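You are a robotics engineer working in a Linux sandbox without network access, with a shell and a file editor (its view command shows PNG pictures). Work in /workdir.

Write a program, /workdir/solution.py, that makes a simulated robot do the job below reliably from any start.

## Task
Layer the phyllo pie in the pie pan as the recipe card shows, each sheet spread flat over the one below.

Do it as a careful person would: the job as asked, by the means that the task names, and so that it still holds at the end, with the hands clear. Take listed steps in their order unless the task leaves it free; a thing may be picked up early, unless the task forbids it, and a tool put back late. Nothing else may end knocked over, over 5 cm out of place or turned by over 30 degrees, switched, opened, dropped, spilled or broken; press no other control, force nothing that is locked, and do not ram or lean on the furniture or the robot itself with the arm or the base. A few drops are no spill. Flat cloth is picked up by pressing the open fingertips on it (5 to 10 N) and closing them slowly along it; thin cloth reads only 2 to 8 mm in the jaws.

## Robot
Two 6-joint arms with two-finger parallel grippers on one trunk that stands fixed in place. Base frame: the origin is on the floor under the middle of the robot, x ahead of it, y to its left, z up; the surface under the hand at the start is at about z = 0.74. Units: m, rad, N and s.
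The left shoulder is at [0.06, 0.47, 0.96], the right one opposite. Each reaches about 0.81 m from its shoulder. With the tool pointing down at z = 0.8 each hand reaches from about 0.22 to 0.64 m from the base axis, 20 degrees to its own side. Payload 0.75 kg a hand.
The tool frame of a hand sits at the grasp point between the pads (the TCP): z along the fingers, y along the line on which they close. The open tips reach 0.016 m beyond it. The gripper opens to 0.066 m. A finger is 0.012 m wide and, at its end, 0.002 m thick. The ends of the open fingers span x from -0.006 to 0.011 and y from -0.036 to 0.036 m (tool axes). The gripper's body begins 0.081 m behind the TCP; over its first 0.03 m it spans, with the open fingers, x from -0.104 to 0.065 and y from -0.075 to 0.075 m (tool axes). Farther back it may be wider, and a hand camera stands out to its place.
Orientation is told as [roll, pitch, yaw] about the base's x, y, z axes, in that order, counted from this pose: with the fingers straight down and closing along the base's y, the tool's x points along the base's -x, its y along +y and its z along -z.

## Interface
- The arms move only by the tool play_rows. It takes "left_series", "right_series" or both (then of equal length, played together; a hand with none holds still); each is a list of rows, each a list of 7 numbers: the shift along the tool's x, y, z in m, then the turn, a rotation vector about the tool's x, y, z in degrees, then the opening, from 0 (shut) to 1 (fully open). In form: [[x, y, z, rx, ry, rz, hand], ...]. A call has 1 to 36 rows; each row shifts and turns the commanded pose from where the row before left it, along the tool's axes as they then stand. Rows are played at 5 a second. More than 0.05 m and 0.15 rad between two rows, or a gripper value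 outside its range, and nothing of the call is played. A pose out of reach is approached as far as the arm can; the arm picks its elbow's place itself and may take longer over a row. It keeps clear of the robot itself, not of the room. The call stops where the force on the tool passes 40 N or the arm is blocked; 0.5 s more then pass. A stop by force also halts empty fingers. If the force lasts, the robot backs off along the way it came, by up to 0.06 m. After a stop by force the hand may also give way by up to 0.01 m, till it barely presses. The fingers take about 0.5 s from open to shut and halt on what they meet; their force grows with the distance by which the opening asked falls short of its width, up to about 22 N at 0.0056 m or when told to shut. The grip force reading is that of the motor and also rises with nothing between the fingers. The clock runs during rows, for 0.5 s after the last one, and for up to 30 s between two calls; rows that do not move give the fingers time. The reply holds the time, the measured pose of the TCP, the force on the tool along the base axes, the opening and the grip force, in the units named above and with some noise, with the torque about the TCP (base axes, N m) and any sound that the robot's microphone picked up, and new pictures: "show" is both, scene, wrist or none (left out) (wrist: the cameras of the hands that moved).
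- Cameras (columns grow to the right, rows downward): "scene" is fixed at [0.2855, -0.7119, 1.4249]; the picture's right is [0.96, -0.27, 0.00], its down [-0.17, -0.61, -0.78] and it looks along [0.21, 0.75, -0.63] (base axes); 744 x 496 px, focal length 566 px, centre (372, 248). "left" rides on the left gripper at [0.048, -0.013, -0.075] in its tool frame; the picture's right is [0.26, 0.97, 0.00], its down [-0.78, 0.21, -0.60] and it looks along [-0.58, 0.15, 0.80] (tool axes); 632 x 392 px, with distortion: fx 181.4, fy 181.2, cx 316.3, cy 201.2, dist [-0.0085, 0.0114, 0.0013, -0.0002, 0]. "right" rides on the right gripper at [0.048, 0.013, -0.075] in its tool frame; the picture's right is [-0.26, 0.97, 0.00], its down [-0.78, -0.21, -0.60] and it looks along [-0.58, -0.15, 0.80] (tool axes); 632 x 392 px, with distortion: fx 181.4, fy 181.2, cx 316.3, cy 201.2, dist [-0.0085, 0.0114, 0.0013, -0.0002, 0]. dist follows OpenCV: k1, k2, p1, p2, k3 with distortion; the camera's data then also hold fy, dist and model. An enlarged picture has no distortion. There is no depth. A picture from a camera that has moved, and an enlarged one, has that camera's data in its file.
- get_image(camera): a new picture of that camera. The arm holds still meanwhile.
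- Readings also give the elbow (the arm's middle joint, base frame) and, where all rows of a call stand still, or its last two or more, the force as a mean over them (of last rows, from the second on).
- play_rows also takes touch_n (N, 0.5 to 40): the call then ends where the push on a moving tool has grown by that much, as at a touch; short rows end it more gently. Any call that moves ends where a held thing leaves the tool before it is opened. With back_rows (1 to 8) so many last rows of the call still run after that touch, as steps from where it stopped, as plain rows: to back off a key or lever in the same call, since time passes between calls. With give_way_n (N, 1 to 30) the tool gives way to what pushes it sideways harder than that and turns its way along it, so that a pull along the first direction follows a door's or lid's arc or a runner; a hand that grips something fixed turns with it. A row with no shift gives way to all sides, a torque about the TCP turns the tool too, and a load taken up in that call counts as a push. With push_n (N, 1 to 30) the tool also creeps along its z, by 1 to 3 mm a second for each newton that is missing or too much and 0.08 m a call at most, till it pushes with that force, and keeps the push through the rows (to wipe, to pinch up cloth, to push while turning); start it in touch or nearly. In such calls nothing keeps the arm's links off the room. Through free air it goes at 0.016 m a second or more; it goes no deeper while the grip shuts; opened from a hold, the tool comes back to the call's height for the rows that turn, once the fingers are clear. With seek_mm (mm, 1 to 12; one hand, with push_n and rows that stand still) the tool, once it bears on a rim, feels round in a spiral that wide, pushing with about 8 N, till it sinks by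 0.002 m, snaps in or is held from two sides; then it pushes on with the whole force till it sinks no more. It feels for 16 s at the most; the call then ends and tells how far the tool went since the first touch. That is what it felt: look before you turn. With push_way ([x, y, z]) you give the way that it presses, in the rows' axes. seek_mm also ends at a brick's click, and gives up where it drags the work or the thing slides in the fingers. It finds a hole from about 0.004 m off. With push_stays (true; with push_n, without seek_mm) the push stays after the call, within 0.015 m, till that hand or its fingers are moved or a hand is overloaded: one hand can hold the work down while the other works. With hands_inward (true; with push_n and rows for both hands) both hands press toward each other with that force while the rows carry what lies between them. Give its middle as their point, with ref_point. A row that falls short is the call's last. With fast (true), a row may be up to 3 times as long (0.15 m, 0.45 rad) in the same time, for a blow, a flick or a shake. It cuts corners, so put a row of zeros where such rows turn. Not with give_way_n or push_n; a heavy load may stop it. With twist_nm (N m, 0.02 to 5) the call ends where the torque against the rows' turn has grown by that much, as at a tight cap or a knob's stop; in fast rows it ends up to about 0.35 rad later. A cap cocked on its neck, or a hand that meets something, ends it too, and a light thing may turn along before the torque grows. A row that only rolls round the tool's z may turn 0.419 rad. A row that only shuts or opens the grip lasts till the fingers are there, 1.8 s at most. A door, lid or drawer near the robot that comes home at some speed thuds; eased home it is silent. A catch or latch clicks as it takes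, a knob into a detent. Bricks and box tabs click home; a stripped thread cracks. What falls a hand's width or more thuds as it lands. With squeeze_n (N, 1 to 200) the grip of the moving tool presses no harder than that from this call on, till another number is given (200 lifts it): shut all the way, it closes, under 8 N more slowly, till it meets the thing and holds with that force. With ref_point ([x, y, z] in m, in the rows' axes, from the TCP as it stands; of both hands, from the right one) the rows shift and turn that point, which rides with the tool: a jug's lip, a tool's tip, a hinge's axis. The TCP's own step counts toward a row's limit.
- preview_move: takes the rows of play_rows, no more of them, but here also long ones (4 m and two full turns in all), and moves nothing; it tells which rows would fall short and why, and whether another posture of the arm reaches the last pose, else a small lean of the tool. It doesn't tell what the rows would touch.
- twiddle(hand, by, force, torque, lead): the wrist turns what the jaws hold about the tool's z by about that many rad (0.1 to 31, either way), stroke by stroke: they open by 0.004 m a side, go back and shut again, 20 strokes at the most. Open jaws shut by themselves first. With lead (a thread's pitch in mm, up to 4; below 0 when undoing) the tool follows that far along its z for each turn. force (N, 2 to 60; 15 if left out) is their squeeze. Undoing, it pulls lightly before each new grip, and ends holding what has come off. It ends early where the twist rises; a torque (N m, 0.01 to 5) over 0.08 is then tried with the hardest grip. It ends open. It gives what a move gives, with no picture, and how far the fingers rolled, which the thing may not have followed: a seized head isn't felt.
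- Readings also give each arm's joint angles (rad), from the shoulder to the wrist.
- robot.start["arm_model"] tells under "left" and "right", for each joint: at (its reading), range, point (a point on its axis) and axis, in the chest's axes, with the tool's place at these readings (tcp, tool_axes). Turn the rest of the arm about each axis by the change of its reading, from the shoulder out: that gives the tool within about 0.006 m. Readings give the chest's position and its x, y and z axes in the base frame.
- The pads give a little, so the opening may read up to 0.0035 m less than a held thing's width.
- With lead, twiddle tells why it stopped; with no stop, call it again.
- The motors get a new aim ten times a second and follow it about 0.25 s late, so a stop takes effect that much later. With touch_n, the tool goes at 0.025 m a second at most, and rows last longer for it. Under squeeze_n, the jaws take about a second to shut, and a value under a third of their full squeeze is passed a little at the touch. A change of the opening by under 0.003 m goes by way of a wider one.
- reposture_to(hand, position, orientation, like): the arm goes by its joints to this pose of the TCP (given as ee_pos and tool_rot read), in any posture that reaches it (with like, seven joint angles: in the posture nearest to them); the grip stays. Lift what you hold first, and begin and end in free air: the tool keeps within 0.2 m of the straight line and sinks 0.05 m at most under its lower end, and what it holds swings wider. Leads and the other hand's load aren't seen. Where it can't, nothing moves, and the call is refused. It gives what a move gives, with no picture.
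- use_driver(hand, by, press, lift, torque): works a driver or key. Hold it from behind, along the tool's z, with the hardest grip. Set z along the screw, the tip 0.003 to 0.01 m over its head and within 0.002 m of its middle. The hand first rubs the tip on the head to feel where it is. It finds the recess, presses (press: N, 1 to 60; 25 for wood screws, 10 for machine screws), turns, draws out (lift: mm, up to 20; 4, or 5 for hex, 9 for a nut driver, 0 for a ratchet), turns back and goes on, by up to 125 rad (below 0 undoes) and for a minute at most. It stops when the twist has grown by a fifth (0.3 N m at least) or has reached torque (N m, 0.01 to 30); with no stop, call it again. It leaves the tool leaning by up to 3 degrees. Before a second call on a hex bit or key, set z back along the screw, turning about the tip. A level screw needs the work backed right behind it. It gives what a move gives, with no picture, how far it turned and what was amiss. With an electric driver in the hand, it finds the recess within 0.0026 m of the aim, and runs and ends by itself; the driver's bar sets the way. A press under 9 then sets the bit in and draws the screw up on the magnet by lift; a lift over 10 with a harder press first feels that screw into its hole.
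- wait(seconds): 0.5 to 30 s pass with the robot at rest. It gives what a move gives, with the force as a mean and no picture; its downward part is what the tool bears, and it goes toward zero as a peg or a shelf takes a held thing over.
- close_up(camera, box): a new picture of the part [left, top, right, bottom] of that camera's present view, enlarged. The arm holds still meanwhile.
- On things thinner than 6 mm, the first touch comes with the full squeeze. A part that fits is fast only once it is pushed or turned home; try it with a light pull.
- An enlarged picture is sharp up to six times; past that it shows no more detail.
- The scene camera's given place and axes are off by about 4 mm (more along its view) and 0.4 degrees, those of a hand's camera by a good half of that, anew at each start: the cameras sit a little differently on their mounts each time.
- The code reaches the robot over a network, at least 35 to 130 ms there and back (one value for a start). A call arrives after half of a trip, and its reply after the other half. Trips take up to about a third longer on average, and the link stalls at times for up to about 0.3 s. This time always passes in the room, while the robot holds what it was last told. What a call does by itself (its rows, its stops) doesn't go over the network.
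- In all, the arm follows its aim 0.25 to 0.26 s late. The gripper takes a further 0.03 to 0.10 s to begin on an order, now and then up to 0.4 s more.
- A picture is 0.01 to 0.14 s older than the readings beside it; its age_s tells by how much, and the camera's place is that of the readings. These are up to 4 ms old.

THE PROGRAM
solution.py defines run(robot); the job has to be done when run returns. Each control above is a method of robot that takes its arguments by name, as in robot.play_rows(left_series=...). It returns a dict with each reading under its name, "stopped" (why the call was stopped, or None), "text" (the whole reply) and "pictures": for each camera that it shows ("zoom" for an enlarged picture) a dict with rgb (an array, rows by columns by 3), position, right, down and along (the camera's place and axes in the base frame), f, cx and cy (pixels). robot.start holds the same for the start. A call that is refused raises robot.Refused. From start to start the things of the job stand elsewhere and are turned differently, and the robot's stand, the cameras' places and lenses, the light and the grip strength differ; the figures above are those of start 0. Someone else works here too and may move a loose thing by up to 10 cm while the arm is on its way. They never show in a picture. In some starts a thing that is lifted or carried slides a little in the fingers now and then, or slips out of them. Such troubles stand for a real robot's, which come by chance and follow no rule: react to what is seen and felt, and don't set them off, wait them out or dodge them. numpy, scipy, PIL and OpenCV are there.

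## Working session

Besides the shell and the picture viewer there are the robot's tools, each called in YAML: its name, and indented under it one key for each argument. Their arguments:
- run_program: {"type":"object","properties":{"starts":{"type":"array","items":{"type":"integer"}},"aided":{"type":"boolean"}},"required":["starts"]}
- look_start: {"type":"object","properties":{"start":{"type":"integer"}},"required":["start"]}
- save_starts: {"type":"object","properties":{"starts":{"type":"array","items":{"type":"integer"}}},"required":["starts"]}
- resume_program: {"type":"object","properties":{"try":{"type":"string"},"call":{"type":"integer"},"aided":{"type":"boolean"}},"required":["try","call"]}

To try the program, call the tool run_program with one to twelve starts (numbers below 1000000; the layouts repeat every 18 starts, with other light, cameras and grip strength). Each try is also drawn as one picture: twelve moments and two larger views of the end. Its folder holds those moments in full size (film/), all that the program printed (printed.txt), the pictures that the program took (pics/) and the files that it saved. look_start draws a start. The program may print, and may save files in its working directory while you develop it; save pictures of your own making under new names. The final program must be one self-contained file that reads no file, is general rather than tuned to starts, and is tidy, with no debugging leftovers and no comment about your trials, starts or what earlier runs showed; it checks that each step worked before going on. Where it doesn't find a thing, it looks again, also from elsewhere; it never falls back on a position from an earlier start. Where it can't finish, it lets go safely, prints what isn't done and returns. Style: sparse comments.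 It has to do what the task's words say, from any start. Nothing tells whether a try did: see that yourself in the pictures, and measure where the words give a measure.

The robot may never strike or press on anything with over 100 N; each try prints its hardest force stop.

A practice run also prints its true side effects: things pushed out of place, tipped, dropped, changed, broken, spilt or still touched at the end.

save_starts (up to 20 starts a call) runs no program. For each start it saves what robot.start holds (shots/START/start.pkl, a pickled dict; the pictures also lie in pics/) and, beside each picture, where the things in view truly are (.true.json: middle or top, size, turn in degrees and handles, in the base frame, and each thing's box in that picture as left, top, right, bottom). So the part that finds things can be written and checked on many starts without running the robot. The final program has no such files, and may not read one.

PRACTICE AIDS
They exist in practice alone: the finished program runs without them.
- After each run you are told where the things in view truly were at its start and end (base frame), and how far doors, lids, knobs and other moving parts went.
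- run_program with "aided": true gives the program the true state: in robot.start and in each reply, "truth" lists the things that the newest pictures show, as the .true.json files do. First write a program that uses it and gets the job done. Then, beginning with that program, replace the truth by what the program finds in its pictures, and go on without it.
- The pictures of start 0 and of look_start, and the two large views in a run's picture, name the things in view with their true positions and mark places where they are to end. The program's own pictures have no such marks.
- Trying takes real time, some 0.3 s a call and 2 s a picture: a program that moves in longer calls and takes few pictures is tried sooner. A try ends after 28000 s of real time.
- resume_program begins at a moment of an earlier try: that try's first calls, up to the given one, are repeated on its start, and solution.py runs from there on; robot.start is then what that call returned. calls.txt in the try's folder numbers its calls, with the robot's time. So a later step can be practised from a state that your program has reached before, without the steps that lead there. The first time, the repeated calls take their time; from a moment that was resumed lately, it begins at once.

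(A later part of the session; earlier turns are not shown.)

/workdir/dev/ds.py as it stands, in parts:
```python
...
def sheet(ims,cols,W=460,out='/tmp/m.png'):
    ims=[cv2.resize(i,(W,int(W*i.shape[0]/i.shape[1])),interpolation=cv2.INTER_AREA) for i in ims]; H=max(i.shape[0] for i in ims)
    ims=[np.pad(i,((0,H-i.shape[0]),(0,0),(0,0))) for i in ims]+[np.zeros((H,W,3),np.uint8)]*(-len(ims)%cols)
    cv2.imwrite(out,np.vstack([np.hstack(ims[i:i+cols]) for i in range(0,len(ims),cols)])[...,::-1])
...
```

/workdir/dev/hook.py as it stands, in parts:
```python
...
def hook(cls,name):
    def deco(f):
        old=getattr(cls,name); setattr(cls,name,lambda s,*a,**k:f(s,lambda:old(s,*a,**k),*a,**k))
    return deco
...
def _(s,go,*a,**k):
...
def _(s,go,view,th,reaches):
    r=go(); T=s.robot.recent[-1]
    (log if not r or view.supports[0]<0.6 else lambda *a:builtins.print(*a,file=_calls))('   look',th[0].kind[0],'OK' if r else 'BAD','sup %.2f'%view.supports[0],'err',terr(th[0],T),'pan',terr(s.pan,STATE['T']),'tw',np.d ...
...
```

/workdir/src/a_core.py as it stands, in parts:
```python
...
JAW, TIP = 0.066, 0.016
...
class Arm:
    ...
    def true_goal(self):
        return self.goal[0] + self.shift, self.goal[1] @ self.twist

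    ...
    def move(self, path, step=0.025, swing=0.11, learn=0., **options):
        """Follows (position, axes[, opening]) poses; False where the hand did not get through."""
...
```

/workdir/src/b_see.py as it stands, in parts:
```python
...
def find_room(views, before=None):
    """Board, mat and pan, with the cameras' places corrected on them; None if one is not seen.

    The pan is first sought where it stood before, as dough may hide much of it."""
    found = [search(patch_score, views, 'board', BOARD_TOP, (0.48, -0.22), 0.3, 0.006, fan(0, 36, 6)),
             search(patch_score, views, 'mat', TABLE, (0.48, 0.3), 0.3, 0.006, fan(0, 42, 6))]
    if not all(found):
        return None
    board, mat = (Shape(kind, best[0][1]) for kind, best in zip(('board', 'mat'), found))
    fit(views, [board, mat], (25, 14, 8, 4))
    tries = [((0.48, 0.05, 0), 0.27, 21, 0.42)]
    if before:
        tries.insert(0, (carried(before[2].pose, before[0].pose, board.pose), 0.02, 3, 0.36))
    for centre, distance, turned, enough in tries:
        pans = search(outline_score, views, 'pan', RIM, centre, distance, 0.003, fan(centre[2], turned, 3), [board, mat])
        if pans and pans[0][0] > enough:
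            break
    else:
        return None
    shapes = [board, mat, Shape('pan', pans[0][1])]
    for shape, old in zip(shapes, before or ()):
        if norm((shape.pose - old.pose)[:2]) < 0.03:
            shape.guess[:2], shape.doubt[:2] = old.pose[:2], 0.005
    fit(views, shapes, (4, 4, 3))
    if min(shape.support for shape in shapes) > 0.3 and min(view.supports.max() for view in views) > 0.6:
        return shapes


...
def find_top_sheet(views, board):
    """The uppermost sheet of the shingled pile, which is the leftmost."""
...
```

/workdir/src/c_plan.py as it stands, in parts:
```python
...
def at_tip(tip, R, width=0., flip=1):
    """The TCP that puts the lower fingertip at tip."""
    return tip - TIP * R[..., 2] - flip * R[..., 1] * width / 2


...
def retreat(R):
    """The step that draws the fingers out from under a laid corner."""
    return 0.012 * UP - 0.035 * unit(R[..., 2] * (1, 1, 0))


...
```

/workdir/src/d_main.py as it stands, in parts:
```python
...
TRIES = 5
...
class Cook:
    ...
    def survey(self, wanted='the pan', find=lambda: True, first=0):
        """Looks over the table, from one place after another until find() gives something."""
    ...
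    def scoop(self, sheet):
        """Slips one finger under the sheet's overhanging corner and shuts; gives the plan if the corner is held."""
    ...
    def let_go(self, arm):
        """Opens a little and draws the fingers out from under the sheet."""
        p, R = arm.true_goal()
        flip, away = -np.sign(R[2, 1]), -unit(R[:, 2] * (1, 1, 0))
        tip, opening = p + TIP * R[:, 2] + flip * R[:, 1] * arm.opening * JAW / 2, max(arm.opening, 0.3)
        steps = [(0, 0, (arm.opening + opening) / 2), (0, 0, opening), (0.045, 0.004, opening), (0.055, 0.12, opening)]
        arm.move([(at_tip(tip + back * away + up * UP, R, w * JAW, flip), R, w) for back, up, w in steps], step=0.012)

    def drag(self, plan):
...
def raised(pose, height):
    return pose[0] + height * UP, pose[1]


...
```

```bash
cd /workdir && cat src/c_plan.py && cat src/d_main.py
```

```text
# ---------------------------------------------------------------- planning

CORNER = np.array([-SHEET[0] / 2, SHEET[1] / 2])
GRIP_Z, BITE, ENTRY = 0.782, 0.019, 0.025
ASKEW = -np.arctan2(SHEET[1], SHEET[0])
DRAG_HEIGHT, DROP_HEIGHT, LAST_PULL, OVERSHOOT = 0.12, 0.026, 0.05, 0.02
VIA, SWEEP = (0.03, -0.1), rad(-22)
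Plan = namedtuple('Plan', 'cost side flip tips axes')
Grip = namedtuple('Grip', 'cost width take put')


def overlap(p, R, width, pan, board, outside, inside, room=0.02):
    """How deep the hand would stand in the room's things, given the heights in and around the pan."""
    P = p[..., None, :] + hand_points(width) @ np.swapaxes(R, -1, -2)
    floor = np.where(within(pan, PAN, P, 0.006), max(outside, RIM + 0.006), outside)
    floor[within(pan, PAN, P, -0.02)] = inside
    floor[within(board, BOARD, P, 0.002)] = BOARD_TOP + 0.004
    floor[P[..., 0] < STAND_FRONT + room] = STAND_TOP + 0.035
    card = np.minimum(TABLE + (local(pan, P)[..., 0] - 0.15) / 0.3, 1.03)
    floor = np.where(abs(local(pan, P)[..., 1]) < 0.2, np.maximum(floor, card), floor)
    return (floor - P[..., 2]).max(-1).clip(0, 0.03) / 0.002


def span(length, height, friction=0.45):
    """Ground covered by a strip that is lifted at one end and just begins to slide."""
    lying = np.linspace(length - 1e-3, 1e-3, 80)
    a, free = friction * lying, length - lying
    return np.interp(height, np.hypot(free, a) - a, lying + a * np.arcsinh(free / a))


def drag_path(sheet, held, pan, level):
    """The (fingertip, sheet's yaw, slope) along the way: over the rim corner first, then down along the diagonal."""
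    length = norm(CORNER + held)
    start, end = place(sheet, -CORNER, BOARD_TOP), place(pan, -CORNER, level)
    crossing, ahead = place(pan, -CORNER + VIA, RIM), end + LAST_PULL * pointing(pan[2] + ASKEW)
    keys = [(*start, sheet[2], GRIP_Z - BOARD_TOP),
            (*(start + 0.2 * (crossing - start)), pan[2] + SWEEP, 0.9 * DRAG_HEIGHT),
            (*crossing, pan[2] + SWEEP, DRAG_HEIGHT),
            (*(ahead + OVERSHOOT * pointing(pan[2] + np.pi / 2)), pan[2], DRAG_HEIGHT),
            (*(end - 0.003 * pointing(pan[2] + ASKEW)), pan[2], DROP_HEIGHT)]
    stages = [(place(sheet, held, GRIP_Z), sheet[2], rad(35))]
    for *tail, yaw, height in PchipInterpolator((0, 3, 6, 9, 13), keys)(np.arange(1, 14)):
        tip = tail - span(length, height) * pointing(yaw + ASKEW) + height * UP
        stages.append((tip, yaw, rad(np.interp(height, (DROP_HEIGHT, 0.13), (33, 55)))))
    return stages


def at_tip(tip, R, width=0., flip=1):
    """The TCP that puts the lower fingertip at tip."""
    return tip - TIP * R[..., 2] - flip * R[..., 1] * width / 2


def scoop_path(sheet, z):
    """The lower fingertip before the overhanging corner, under it, raising it and ready to grip."""
    e, slope = unit(z * (1, 1, 0)), -z[..., 2:]
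    x, y = np.moveaxis(e @ yawed(sheet[2]), -1, 0)[:2]
    edge = place(sheet, CORNER + (0.010, -0.010)) - 0.010 * e / np.maximum(x, -y)[..., None]
    low = np.maximum(0.763 - BITE * slope, TABLE + 0.007) * UP
    under = edge + BITE * np.sqrt(1 - slope ** 2) * e
    return (edge - ENTRY * e + low, under + low, under + 0.002 * e + 0.766 * UP, edge + (BITE + 0.003) * e + GRIP_Z * UP)


def cheapest(costs, links):
    total, back = costs[0], []
    for cost, link in zip(costs[1:], links):
        ways = total[:, None] + link
        back.append(ways.argmin(0))
        total = ways.min(0) + cost
    picks = [total.argmin()]
    for b in back[::-1]:
        picks.append(b[picks[-1]])
    return total.min(), picks[::-1]


def heading(z, normal):
    """Where a hand pointing along z would point if the sheet in its fingers were bent back flat."""
    flat = z - (z[..., 2] + dot(z, normal))[..., None] / (1 + normal[..., 2:]) * (normal + UP)
    return np.arctan2(flat[..., 1], flat[..., 0])


def plan_sheet(side, flip, sheet, board, pan, level, keep=None):
    """Chooses the hand's orientation all along the way; flip says which finger goes under the sheet.

    The sheet turns with the hand, so the hand has to lay it down at the angle at which it took it."""
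    held = CORNER + (0.018, -0.016) if keep is None else local(sheet, scoop_path(sheet, keep)[-1])[:2]
    stages = drag_path(sheet, held, pan, level)
    skew, pitch = (g.ravel() for g in np.meshgrid(np.arange(-130, 101, 8), (25, 30, 35, 40, 45, 51, 58, 65, 73)))
    z = pointing(sheet[2] + rad(skew), rad(pitch))
    axes = [frame(z, -flip * UP)]
    before, under = (at_tip(tip, axes[0], JAW, flip) for tip in scoop_path(sheet, z)[:2])
    trouble = [3 * strain(side, p, axes[0]) + overlap(p, axes[0], JAW, pan, board, TABLE + 0.005, level + 0.004)
               for p in (before, under)]
    costs = [10 * np.maximum(*trouble) + ((pitch - 38) / 10) ** 2 + ((skew + 30) / 30) ** 2
             + 1e3 * ((skew > 15) | (skew < -100) | (pitch > 60))]
    if keep is not None:
        costs[0] += 2e3 * (1 - z @ keep)
    wrists, angles = [joints(side, under, axes[0])[0][:, 3:]], []
    weights = np.r_[5, np.full(len(stages) - 3, 1), 2, 4]
    for i, (tip, yaw, slope) in enumerate(stages):
        normal = pointing(yaw + ASKEW, slope - np.pi / 2)
        last, R = i == len(stages) - 1, frame(z, -flip * normal)
        width = 0.04 if i == 0 else 0.02 * last
        p = at_tip(tip, R, width, flip)
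        trouble = strain(side, p, R) + overlap(p, R, width, pan, board, RIM + 0.004, level + 0.004)
        if last:
            trouble += overlap(p + retreat(R), R, width, pan, board, TABLE, TABLE, 0.008)
        costs.append(10 * trouble + weights[i] * (np.arcsin(np.clip(z @ normal, -1, 1)) / 0.5) ** 2)
        angles.append(heading(z, -flip * R[..., 1]) - yaw)
        wrists.append(joints(side, p, R)[0][:, 3:])
        axes.append(R)
    links = [2 * ((a[:, None] - b) ** 2).sum(-1) + 20 * (1 - z @ z.T) for a, b in zip(wrists, wrists[1:])]
    slack = rad(np.r_[2, np.full(len(stages) - 5, 12), 10, 7, 4, 2])
    cost, picks = min(cheapest(costs[:1] + [c + (wrap(a - angle) / s) ** 2 for c, a, s in zip(costs[1:], angles, slack)],
                               links) for angle in rad(np.arange(-80, 41, 5)))
    return Plan(cost, side, flip, [stage[0] for stage in stages], [R[k] for R, k in zip(axes, picks)])


def retreat(R):
    """The step that draws the fingers out from under a laid corner."""
    return 0.012 * UP - 0.035 * unit(R[..., 2] * (1, 1, 0))


def best_plan(*layout):
    return min((plan_sheet(side, flip, *layout) for side in SIDE for flip in (1, -1)), key=lambda plan: plan.cost)


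def above(point, azimuth, pitch, R):
    """The TCP that has the fingertips just over the height of point, with the pads at it."""
    return at_tip(point + (0.002 + 0.007 * np.cos(pitch)) * UP + 0.005 * np.cos(pitch) * pointing(azimuth), R)


def best_grip(item, others, pan, board, goal, keep=None):
    """The easiest way for the left hand to take a filling and set it down flat at goal."""
    middle, grips = place(item.pose, (0, 0)), []
    turns = pan[2] + rad(np.arange(-180, 180, 15))
    for pitch, room in product(rad((40, 45, 52, 60, 70, 80, 90)), (0.02, 0.012)):
        width, Rs = item.size[1] + room, facing(turns, pitch)
        ps = above(goal + 0.001 * UP, turns, pitch, Rs)
        putting = (10 * (strain('left', ps, Rs) + overlap(ps, Rs, width, pan, board, TABLE, TABLE))
                   + 3 * strain('left', ps + 0.07 * UP, Rs) + 2 * wrap(turns - pan[2], np.pi / 2) ** 2)
        for quarter, askew in product(range(0, 360, 90 if item.kind == 'butter' else 180), (0, -18, 18)):
            azimuth = item.pose[2] + rad(quarter + askew)
            sides = np.outer((0.5, -0.5), pointing(azimuth + np.pi / 2))
            over_mat = item.on.beyond(middle + sides * width).max(-1) < 0.008
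            low = np.maximum(item.underside(middle + sides * item.size[1]), over_mat * (TABLE + item.on.thickness))
            R = turn(np.arctan2(low[0] - low[1], width) * pointing(azimuth)) @ facing(azimuth, pitch)
            p = above(middle + low.mean() * UP, azimuth, pitch, R)
            cost = (10 * (strain('left', p, R) + overlap(p, R, width, pan, board, TABLE - 0.01, TABLE))
                    + 3 * strain('left', p + 0.08 * UP, R) + 4 * (np.pi / 2 - pitch) ** 2 - 150 * room + abs(askew))
            hand = p + hand_points(width) @ R.T
            for other in others:
                beside = hand[hand[:, 2] < other.underside(hand) + other.thickness + 0.003]
                cost += 4e3 * (0.004 - other.beyond(beside).max(-1)).max(initial=0)
            if keep is not None:
                cost += 50 * norm(turn_of(keep.T @ R)) ** 2
            costs = cost + putting + 0.3 * ((joints('left', ps, Rs)[0] - joints('left', p, R)[0])[:, 3:] ** 2).sum(1)
            grips.append(Grip(costs.min(), width, (p, R), (ps[costs.argmin()], Rs[costs.argmin()])))
    return min(grips, key=lambda grip: grip.cost)


# ---------------------------------------------------------------- the job

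# Where the hands look from: x, y, z, azimuth and pitch of the left hand, mirrored for the right.
OUTLOOKS = ((0.245, 0.24, 1.25, -10, 72), (0.3, 0.4, 1.2, 10, 68), (0.24, 0.3, 1.2, 5, 78), (0.3, 0.2, 1.2, -20, 62))
SLOTS = (0.05, -0.05)
GRIPPED = {'butter': (0.029, 0.036), 'feta': (0.035, 0.0445)}
TRIES = 5


class Trouble(Exception):
    pass


class Cook:
    def __init__(self, robot):
        self.robot, self.arms = robot, {side: Arm(robot, side) for side in SIDE}
        self.outlooks = dict.fromkeys(SIDE)
        self.views = self.board = self.mat = self.pan = None
        self.level = PAN_FLOOR

    def look(self, side):
        return View(self.robot.get_image(camera=side)['pictures'][side], self.arms[side])

    def go(self, side, pose):
        self.outlooks[side] = None
        if not self.arms[side].jump(*pose):
            raise Trouble(f'the {side} arm was stopped on its way')

    def withdraw(self, outlook=OUTLOOKS[0]):
        x, y, z, azimuth, pitch = outlook
        for side, arm in sorted(self.arms.items(), key=lambda item: -item[1].pose()[0][2]):
            if self.outlooks[side] != outlook:
                self.go(side, (np.array([x, SIDE[side] * y, z]), facing(SIDE[side] * rad(azimuth), rad(pitch))))
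                arm.grip(0, 1)
                self.outlooks[side] = outlook

    def survey(self, wanted='the pan', find=lambda: True, first=0):
        """Looks over the table, from one place after another until find() gives something."""
        for outlook in OUTLOOKS[first:] + OUTLOOKS[:first]:
            self.withdraw(outlook)
            self.views = [self.look(side) for side in SIDE]
            room = find_room(self.views, self.pan and (self.board, self.mat, self.pan))
            if room:
                self.board, self.mat, self.pan = room
                found = find()
                if found:
                    return found
        raise Trouble(f'cannot see {wanted}')

    def close_look(self, view, things, reaches, support=0.5):
        """Locates the hand among the things; False if the first of them is not where it was."""
        before = things[0].pose.copy()
        fit(self.views + [view], list(dict.fromkeys(things + [self.board, self.mat, self.pan])), reaches)
        if view.supports[0] < support or norm(view.fix[3:]) > 0.02 or norm((things[0].pose - before)[:2]) > 0.03:
            return False
        view.correct_arm()
        return True

    # ------------------------------------------------------------ sheets

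    def scoop(self, sheet):
        """Slips one finger under the sheet's overhanging corner and shuts; gives the plan if the corner is held."""
        def poses(height=0.):
            R = plan.axes[0]
            return [(at_tip(tip + height * UP, R, JAW, plan.flip), R) for tip in scoop_path(sheet.pose, R[:, 2])]

        plan = best_plan(sheet.pose, self.board.pose, self.pan.pose, self.level)
        arm = self.arms[plan.side]
        self.go(plan.side, (at_tip(plan.tips[-1] + 0.12 * UP, plan.axes[-1]), plan.axes[-1]))
        view = self.look(plan.side)
        if not self.close_look(view, [self.pan], (20, 10, 5, 4), 0.25):
            return None
        self.views.append(view)
        self.go(plan.side, poses(0.11)[0])
        arm.move([(*poses(0.09)[0], 1.), poses(0.07)[0]], step=0.02, squeeze_n=200)
        for height, reaches in ((0.03, (30, 15, 8, 4)), (0., (12, 6, 4))):
            if not self.close_look(self.look(plan.side), [sheet], reaches):
                arm.move([poses(0.11)[0]])
                return None
            plan = plan_sheet(plan.side, plan.flip, sheet.pose, self.board.pose, self.pan.pose, self.level,
                              plan.axes[0][:, 2])
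            arm.move([poses(height)[0]], step=0.015, learn=0.7)
        tip, R = scoop_path(sheet.pose, plan.axes[0][:, 2])[-1], plan.axes[1]
        closing = [(at_tip(tip + 0.003 * UP * (w < 0.6), R, w * JAW, plan.flip), R, w) for w in (0.6, 0.45, 0.3, 0.15, 0.)]
        if arm.move(poses()[1:2], step=0.008) and arm.move(poses()[2:] + closing, step=0.008):
            arm.grip(0, 2)
            if holds_sheet(arm):
                return plan
        self.let_go(arm)

    def let_go(self, arm):
        """Opens a little and draws the fingers out from under the sheet."""
        p, R = arm.true_goal()
        flip, away = -np.sign(R[2, 1]), -unit(R[:, 2] * (1, 1, 0))
        tip, opening = p + TIP * R[:, 2] + flip * R[:, 1] * arm.opening * JAW / 2, max(arm.opening, 0.3)
        steps = [(0, 0, (arm.opening + opening) / 2), (0, 0, opening), (0.045, 0.004, opening), (0.055, 0.12, opening)]
        arm.move([(at_tip(tip + back * away + up * UP, R, w * JAW, flip), R, w) for back, up, w in steps], step=0.012)

    def drag(self, plan):
        arm = self.arms[plan.side]
        path = [(at_tip(tip, R), R) for tip, R in zip(plan.tips[1:], plan.axes[2:])]
        for i in range(0, len(path), 4):
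            if i >= len(path) / 3:
                self.views[-1].correct_arm()
            arm.move(path[i:i + 4], step=0.012, swing=0.07)
            if not holds_sheet(arm):
                break
        self.let_go(arm)

    def add_sheet(self):
        for _ in range(TRIES):
            plan = self.scoop(self.survey('a sheet on the board', lambda: find_top_sheet(self.views, self.board)))
            if plan:
                self.drag(plan)
                self.survey()
                return
        raise Trouble('cannot get hold of the sheet')

    # ------------------------------------------------------------ fillings

    def loose_fillings(self, kind):
        found = find_fillings(self.views[0], kind, self.mat, [self.board, self.pan])
        fit(self.views[::-1], found + [self.board, self.mat, self.pan], (4, 3))
        return [filling for filling in found if filling.support > 0.55]

    def slot(self, offset):
        return place(self.pan.pose, (offset, 0), self.level)

    def spot(self, view, item, others, reaches):
        """Finds the filling again from close by; False if it is gone."""
        before = self.mat.pose
        fit(self.views + [view], [self.mat, self.board, self.pan], 3 * np.array(reaches))
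        for filling in [item] + others:
            filling.pose = filling.guess = carried(filling.pose, before, self.mat.pose)
        view.supports = None
        near = filling_near(view, item.kind, item.pose, 0.04)
        if near:
            item.pose = item.guess = near[1]
        return self.close_look(view, [item] + others, reaches, 0.4)

    def pick(self, item, others, offset):
        """Takes the filling gently; gives the grip if it is held."""
        def choose(keep=None):
            return best_grip(item, others, self.pan.pose, self.board.pose, self.slot(offset), keep)

        arm, grip = self.arms['left'], choose()
        self.go('left', raised(grip.take, 0.11))
        arm.move([(*raised(grip.take, 0.085), 1.), raised(grip.take, 0.07)], step=0.015)
        for height, reaches in ((0.035, (15, 8, 4)), (0.018, (10, 5, 4))):
            if not self.spot(self.look('left'), item, others, reaches):
                arm.move([raised(grip.take, 0.11)])
                return None
            grip = choose(grip.take[1])
            arm.move([raised(grip.take, height + 0.02), raised(grip.take, height)], step=0.015, learn=0.7)
        opening = min(1., grip.width / JAW)
        arm.move([(*raised(grip.take, 0.016), opening), grip.take], step=0.006, learn=0.5)
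        for height in (0., 0.003, 0.006):
            if height:
                arm.move([raised(grip.take, height)])
            arm.grip(0, 8, squeeze_n=3)
            if arm.width < GRIPPED[item.kind][1]:
                break
        held = holds(arm, item)
        if not held:
            arm.grip(opening)
        arm.move([raised(grip.take, 0.09)], step=0.015)
        return grip if held and holds(arm, item) else None

    def put(self, item, grip):
        arm = self.arms['left']
        arm.move([raised(grip.put, 0.09), raised(grip.put, 0.03)], learn=0.7)
        held = holds(arm, item)
        if held:
            arm.move([grip.put], step=0.006)
        arm.grip(min(1., (item.size[1] + 0.012) / JAW))
        arm.move([raised(grip.put, 0.1)], step=0.015)
        return held

    def add_fillings(self, kind):
        free = list(SLOTS)
        for _ in range(len(SLOTS) + TRIES):
            items = self.survey(f'the {kind}', lambda: self.loose_fillings(kind))[:len(free)]
            around = items + (self.loose_fillings('feta') if kind == 'butter' else [])
            beside = {item: [other for other in around if other is not item] for item in items}
            cost = {(item, offset): best_grip(item, beside[item], self.pan.pose, self.board.pose, self.slot(offset)).cost
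                    for item in items for offset in free}
            pairs = min((list(zip(items, order)) for order in permutations(free)), key=lambda ps: sum(map(cost.get, ps)))
            item, offset = min(pairs, key=cost.get)
            grip = self.pick(item, beside[item], offset)
            if grip and self.put(item, grip):
                free.remove(offset)
            if not free:
                self.level += item.thickness
                return
        raise Trouble(f'cannot bring the {kind} into the pan')


def raised(pose, height):
    return pose[0] + height * UP, pose[1]


def holds_sheet(arm):
    return 0.0004 < arm.width < 0.01


def holds(arm, item):
    return GRIPPED[item.kind][0] < arm.width < GRIPPED[item.kind][1]


def run(robot):
    cook, steps = Cook(robot), list(RECIPE)
    try:
        while steps:
            if steps[0] == 'sheet':
                cook.add_sheet()
                cook.level += 0.001
            else:
                cook.add_fillings(steps[0])
            steps.pop(0)
    except (Trouble, robot.Refused) as trouble:
        print(f'Stopped: {trouble}. Not done: {", ".join(steps)}.')
```

```bash
cd /workdir && cat dev/mk.sh dev/hook.py dev/res.py dev/lg.sh; ls; ls dev; ls tries* 2>/dev/null | tail -30
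```

```text
#!/bin/bash
cd /workdir; cat src/a_core.py src/b_see.py src/c_plan.py src/d_main.py > final.py
if [ "$1" = final ]; then cp final.py solution.py; else cat final.py dev/aid.py dev/dbg.py dev/hook.py $@ > solution.py; fi
python -m py_compile solution.py && (python -m pyflakes final.py 2>/dev/null; true)


import traceback
def near(T,x):
    c=[t for t in things(T,{'mat':'filling board','board':'dough board'}.get(x.kind,x.kind)) if 'centre' in t]
    return min(c,key=lambda t:norm(np.array(t['centre'][:2])-x.pose[:2])) if c else None
def terr(x,T):
    t=near(T,x)
    if t is None: return '?'
    b=tsheet(t) if x.kind=='sheet' else tpose(t,off=np.pi/2); a=x.pose
    return '%d,%d,%.0f'%(round((a[0]-b[0])*1e3),round((a[1]-b[1])*1e3),np.degrees(wrap(a[2]-b[2],np.pi/2)))
def hook(cls,name):
    def deco(f):
        old=getattr(cls,name); setattr(cls,name,lambda s,*a,**k:f(s,lambda:old(s,*a,**k),*a,**k))
    return deco
STATE=dict(n=0,step='',known={},pre=None)
def tag(s,t): STATE['n']+=1; s.robot.tag='%02d%s'%(STATE['n'],t)
def alltruth(s):
    T={}
    for x in s.robot.recent[-2:]:
        for t in x: T[t['name'],tuple(np.round(t.get('centre',0),2).ravel())]=t
    return list(T.values())
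@hook(Cook,'survey')
def _(s,go,*a,**k):
    tag(s,'survey'); r=go(); T=alltruth(s)
    if s.outlooks['left']!=OUTLOOKS[0]: log('  OUTLOOK',OUTLOOKS.index(s.outlooks['left']))
    if STATE['n']==1: log('room pan',terr(s.pan,T),'board',terr(s.board,T),'mat',terr(s.mat,T))
    for k in('pan','dough board','filling board'):
        for t in things(T,k)[:1]:
            if k in STATE['known'] and norm(STATE['known'][k]-t['centre'])>0.004: log('  MOVED',k,(t['centre']-STATE['known'][k]).round(3))
            STATE['known'][k]=np.array(t['centre'])
    if STATE['pre'] and things(T,'pan'):
        kind,pre=STATE['pre']; STATE['pre']=None
        new=[t for t in things(T,kind) if 'centre' in t]
        if new and kind=='sheet':
            t=max(new,key=lambda t:min([norm(np.array(t['own_corners'])-k) for k in pre]+[9])); log('  => LAID',showk(t,tpan(T)),'t',round(s.robot.last['clock']))
        elif new:
            t=min(new,key=lambda t:norm(t['centre']-pre)); log('  => PUT',((local(tpan(T),np.array(t['centre']))-0.744*UP)*1e3).round().astype(int),'tilt',t['tilt'],'out %.2f'%stands_out(s.views,kind,(*pre[:2],STATE['yaw']),pre[2]+0.01))
    STATE['T']=T
    return r
@hook(Cook,'close_look')
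def _(s,go,view,th,reaches):
    r=go(); T=s.robot.recent[-1]
    (log if not r or view.supports[0]<0.6 else lambda *a:builtins.print(*a,file=_calls))('   look',th[0].kind[0],'OK' if r else 'BAD','sup %.2f'%view.supports[0],'err',terr(th[0],T),'pan',terr(s.pan,STATE['T']),'tw',np.degrees(view.tool.T@view.fix[:3]).round(1),'sh',(view.fix[3:]*1e3).round().astype(int)); tag(s,'close'); return r
@hook(Cook,'scoop')
def _(s,go,sheet):
    tag(s,'close'); T=STATE['T']; t=near(T,sheet); r=go()
    log('sheet',pinfo(r,sheet.pose[2])+' w %.1f'%(s.arms[r.side].width*1e3) if r else 'MISSED')
    if r and t: STATE['pre']=('sheet',[np.array(x['own_corners']) for x in things(T,'sheet') if x is not t])
    return r
@hook(Cook,'pick')
def _(s,go,item,others,offset):
    tag(s,'close'); t=near(STATE['T'],item); r=go()
    log(item.kind,t and t['tilt'],'c%.0f pitch %.0f w %.1f'%(r.cost,np.degrees(np.arcsin(-r.take[1][2,2])),s.arms['left'].width*1e3) if r else 'MISSED w %.1f'%(s.arms['left'].width*1e3))
    STATE['pre']=(item.kind,s.slot(offset)); STATE['yaw']=r and np.arctan2(r.put[1][1,1],r.put[1][0,1])+np.pi/2 or 0
    return r
_drags=open('drag.pkl','wb')
@hook(Cook,'drag')
def _(s,go,plan):
    arm=s.arms[plan.side]; other='left' if plan.side=='right' else 'right'; tag(s,'drag'); rec=[]; pre=STATE['pre']
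    def snap():
        T=things(s.robot.get_image(camera=other).get('truth',[]),'sheet'); p,R=arm.pose()
        K=max([np.array(t['own_corners']) for t in T],key=lambda K:min([norm(K-k) for k in pre[1]]+[9])) if T and pre else None
        rec.append(dict(tip=p+TIP*R[:,2],R=R,w=arm.width,K=K))
    def mv(*a,**k):
        r=Arm.move(arm,*a,**k)
        if SNAP: snap()
        else: rec.append(dict(w=arm.width))
        return r
    if SNAP: snap()
    arm.move=mv
    try: r=go()
    finally: del arm.move
    log('   widths',' '.join('%.1f'%(x['w']*1e3) for x in rec[:-1]))
    pickle.dump(dict(plan=tuple(plan),rec=rec,pan=s.pan.pose,board=s.board.pose,level=s.level,T=STATE['T']),_drags); _drags.flush()
    return r
SNAP=True
_run=run
def run(robot):
    robot=Tap(robot); builtins_print=print
    globals()['print']=lambda *a:(log(*a),builtins.print(*a))
    try: _run(robot)
    except Exception: log(traceback.format_exc()[-700:])
    log('end t',round(robot.last['clock']))
RECIPE=('feta',)
_init=Cook.__init__
def _i(s,r): _init(s,r); s.level=0.756
Cook.__init__=_i
#!/bin/bash
for d in $(ls -d /workdir/runs/$1_start* | sort -t t -k4 -V); do echo "== $(basename $d)"; grep -v "${2:-^zzz}" $d/log.txt | cut -c1-${3:-150}; done
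MUJOCO_LOG.TXT
__pycache__
dev
final.py
pics
runs
shots
solution.py
src
start0
tab.py
aid.py
c_plan_024.py
d2.py
dbg.py
dr.py
ds.py
e1.py
e10.py
e11.py
e12.py
e13.py
e14.py
e15.py
e16.py
e2.py
e3.py
e4.py
e5.py
e6.py
e7.py
e8.py
e9.py
fit1.py
hook.py
lg.sh
lib0.py
lib1.py
lib2.py
lib3.py
m1.py
mk.sh
mont.py
off.py
ortho.py
ov.py
res.py
s1.py
s2.py
sim.py
t1.py
t10.py
t11.py
t12.py
t2.py
t3.py
t4.py
t5.py
t6.py
t7.py
t8.py
t9.py
truth.py
```

```bash
cd /workdir && python - <<'EOF'
import re
p='src/d_main.py'; s=open(p).read()
old=s[s.index("    def let_go(self, arm):"):s.index("    def drag(self, plan):")]
new='''    def let_go(self, arm):
        """Opens a little and draws the fingers out from under the sheet."""
        p, R = arm.true_goal()
        flip, opening = -np.sign(R[2, 1]), max(arm.opening, 0.3)
        tip = p + TIP * R[:, 2] + flip * R[:, 1] * arm.opening * JAW / 2
        steps = [(0, (arm.opening + opening) / 2), (0, opening), (retreat(R), opening)]
        arm.move([(at_tip(tip + step, R, w * JAW, flip), R, w) for step, w in steps], step=0.012)
        arm.move([raised(arm.true_goal(), 0.1)], step=0.015)

'''
s=s.replace(old,new)
s=s.replace("""        for _ in range(TRIES):
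            plan = self.scoop(self.survey('a sheet on the board', lambda: find_top_sheet(self.views, self.board)))""","""        for _ in range(TRIES):
            plan = self.scoop(self.survey('a sheet on the board', lambda: find_top_sheet(self.views, self.board)))""")
open(p,'w').write(s)
p='src/b_see.py'; s=open(p).read()
s=s.replace("0.02, 3, 0.36))","0.02, 3, 0.28))")
open(p,'w').write(s)
p='dev/hook.py'; s=open(p).read()
s=s.replace("def _(s,go,view,th,reaches):","def _(s,go,view,th,*a):")
open(p,'w').write(s)
EOF
cat dev/dbg.py dev/aid.py; cat dev/dr.py dev/d2.py; dev/mk.sh
```

```text
import builtins, pickle
np.set_printoptions(precision=4, suppress=True, linewidth=170)
_log=open('log.txt','w')
_calls=open('rows.txt','w')
def log(*a): builtins.print(*a,file=_log,flush=True)
class Tap:
    def __init__(s,r):
        s.r=r; s.recent=[]; s.start=r.start; s.Refused=r.Refused; s.tag='start'; s.n=0; s.T=[]; s.f=open('data.pkl','wb'); s.keep(r.start); s.last=r.start
    def keep(s,rep):
        if rep.get('pictures'):
            s.T=rep.get('truth',[]); s.recent=s.recent[-3:]+[s.T]
            for k,c in rep['pictures'].items():
                pickle.dump(dict(tag=s.tag,cam=k,n=s.n,pic={**c,'rgb':cv2.imencode('.png',c['rgb'])[1]},truth=s.T,read={a:b for a,b in s.last.items() if a not in('pictures','truth','text')} if s.n else {a:b for a,b in rep.items() if a not in('pictures','truth','text')}),s.f); s.f.flush()
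    def __getattr__(s,k):
        def f(**kw):
            s.n+=1; rep=getattr(s.r,k)(**kw)
            if 'left_ee_pos' in rep: s.last=rep
            s.keep(rep)
            ex=[l for l in rep.get('text','').split('\n') if l and not l.startswith(('left_','right_','chest','clock','left joints','right joints','pictures','truth','stops so far'))]
            if k in('play_rows','reposture_to') and (rep.get('stopped') or ex and 'as was asked' not in ex[0]): log('   MSG',s.n,s.tag,(str(rep.get('stopped') or '')+' '+' | '.join(ex))[:170])
            if k=='play_rows':
                h='left' if 'left_series' in kw else 'right'
                builtins.print(s.n,s.tag,h[0],len(kw[h+'_series']),'t%.1f'%rep['clock'],'p',(np.array(rep[h+'_ee_pos'])*1e3).round().astype(int),'F',np.round(rep[h+'_ft_force']).astype(int),'w %.1f gf %.1f'%(rep[h+'_width']*1e3,rep[h+'_grasp_force']),'ask %.2f'%kw[h+'_series'][-1][6],' | '.join(ex)[:200] if ex and 'as was asked' not in ex[0] or len(ex)>1 else '',file=_calls,flush=True)
            return rep
        return f
def showk(t,pan):
    K=local(pan,np.array(t['own_corners']))-0.744*UP; d=K[3]-K[0]+K[2]-K[1]
    e=min(norm(K[i]-K[j])*1e3-n for i,j,n in ((0,1,178),(2,3,178),(0,3,242),(1,2,242),(0,2,300),(1,3,300)))
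    return 'open %.2f short %d mid %d,%d yaw %d z %s'%(t['lies_open'],e,*(K.mean(0)[:2]*1e3).round(),round(np.degrees(np.arctan2(d[1],d[0]))),(K[:,2]*1e3).round().astype(int))
def things(T,name): return [t for t in T if name in t['name']]
def tpose(t,period=np.pi,off=0.): return np.array([*t['centre'][:2],wrap(rad(t['yaw'])+off,period)])
def tpan(T): return tpose(things(T,'pan')[0],off=np.pi/2*(things(T,'pan')[0]['size'][0]<0.26))
def tboard(T): t=things(T,'dough board')[0]; return tpose(t,off=np.pi/2*(t['size'][0]>0.25))
def tsheet(t):
    k=np.array(t['own_corners']); d=k[3]-k[0]+k[2]-k[1]; y=np.arctan2(d[1],d[0])
    return np.r_[(k[0]-place((0,0,y),CORNER))[:2],y]
def pinfo(p,y=0.):
    a=lambda R:'%d,%d'%(round(np.degrees(np.arctan2(R[1,2],R[0,2])-y)),round(-np.degrees(np.arcsin(R[2,2]))))
    return '%s%+d c%3.0f s%s g%s e%s'%(p.side[0],p.flip,min(999,p.cost),a(p.axes[0]),a(p.axes[1]),a(p.axes[-1]))
def angles(P,stages):
    out=[]; held=None
    for R,(tip,e,slope) in zip(P.axes[1:],stages):
        n=-P.flip*R[:,1]; l=np.cross(UP,e); d=unit(np.cross(l,n)); tw=np.degrees(np.arctan2(R[:,2]@np.cross(n,d),R[:,2]@d)); held=tw if held is None else held
        out.append((np.degrees(np.arctan2(e[1],e[0])),np.degrees(np.arctan2(n@e,n[2])),np.degrees(np.arcsin(n@l)),tw-held))
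    return held,np.round(out).astype(int).T
def wings(t):
    A,B,C,D=np.array(t['own_corners']); e=unit((C-A)*[1,1,0]); l=np.cross(UP,e)
    return '%d/%d'%(-(B-C)@l*1e3,(B[2]-0.744)*1e3),'%d/%d'%((D-C)@l*1e3,(D[2]-0.744)*1e3)
exec(open('/workdir/dev/off.py').read())
import pickle,glob
def drags(pat):
    out=[]
    for f in sorted(glob.glob('/workdir/runs/%s*/drag.pkl'%pat)):
        fh=open(f,'rb'); n=int(f.split('start')[1].split('/')[0]); i=0
        while True:
            try: d=pickle.load(fh)
            except EOFError: break
            d['n'],d['i'],d['plan']=n,i,Plan(*d['plan']); i+=1; out.append(d)
    return out
def draw(d,k=620):
    im=np.full((int(0.62*k),int(0.85*k),3),255,np.uint8)
    px=lambda P:np.int32(np.stack([(0.33-np.asarray(P)[...,1])*k,(0.78-np.asarray(P)[...,0])*k],-1))
    rect=lambda pose,s:place(pose,np.array(s)/2*[(1,1),(1,-1),(-1,-1),(-1,1)])
    pan=tpan(d['T']) if things(d['T'],'pan') else d['pan']
    cv2.polylines(im,[px(rect(pan,PAN)),px(rect(d['board'],BOARD))],True,(150,150,150),2)
    cv2.polylines(im,[px(np.array(d['plan'].tips))],False,(255,0,0),1)
    R=[r for r in d['rec'] if r.get('K') is not None]
    for j,r in enumerate(R):
        c=(0,0,0) if j==len(R)-1 else [(0,160,0),(0,0,255),(200,0,200)][j%3]
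        cv2.polylines(im,[px(r['K'])],True,c,1+(j==len(R)-1),cv2.LINE_AA); cv2.circle(im,tuple(px(r['tip']).tolist()),3,c,-1); cv2.circle(im,tuple(px(r['K'][2]).tolist()),3,c,1)
    return lab(im,'%d/%d %s%+d'%(d['n'],d['i'],d['plan'].side[0],d['plan'].flip))
if __name__=='__main__':
    D=drags(sys.argv[1]); print(len(D))
    if len(sys.argv)>2: D=[d for d in D if '%d/%d'%(d['n'],d['i']) in sys.argv[2:]]
    mont([draw(d) for d in D],4,460)
exec(open('/workdir/dev/dr.py').read().split("if __name__")[0])
def flat(R,flip):
    n=-flip*R[:,1]; ax=np.cross(n,UP); a=np.arctan2(norm(ax),n[2]); z=turn(unit(ax)*a)@R[:,2]
    return np.degrees(np.arctan2(z[1],z[0])),np.degrees(a),np.degrees(np.arctan2(n[1],n[0]))
for d in drags(sys.argv[1]):
    P=d['plan']; pan=tpan(d['T']) if things(d['T'],'pan') else d['pan']; out=[]; f0=None
    for r in d['rec'][:-1]:
        if r['K'] is None: continue
        K=r['K']; az,tilt,nd=flat(r['R'],P.flip); e=K[2]-K[0]; y=np.degrees(np.arctan2(e[1],e[0]))+36.3
        if f0 is None: f0=az-y
        out.append('%3.0f/%3.0f'%(az-f0-np.degrees(pan[2]),y-np.degrees(pan[2])))
    print('%d/%d %s%+d sk%4.0f'%(d['n'],d['i'],P.side[0],P.flip,f0),' '.join(out))
```

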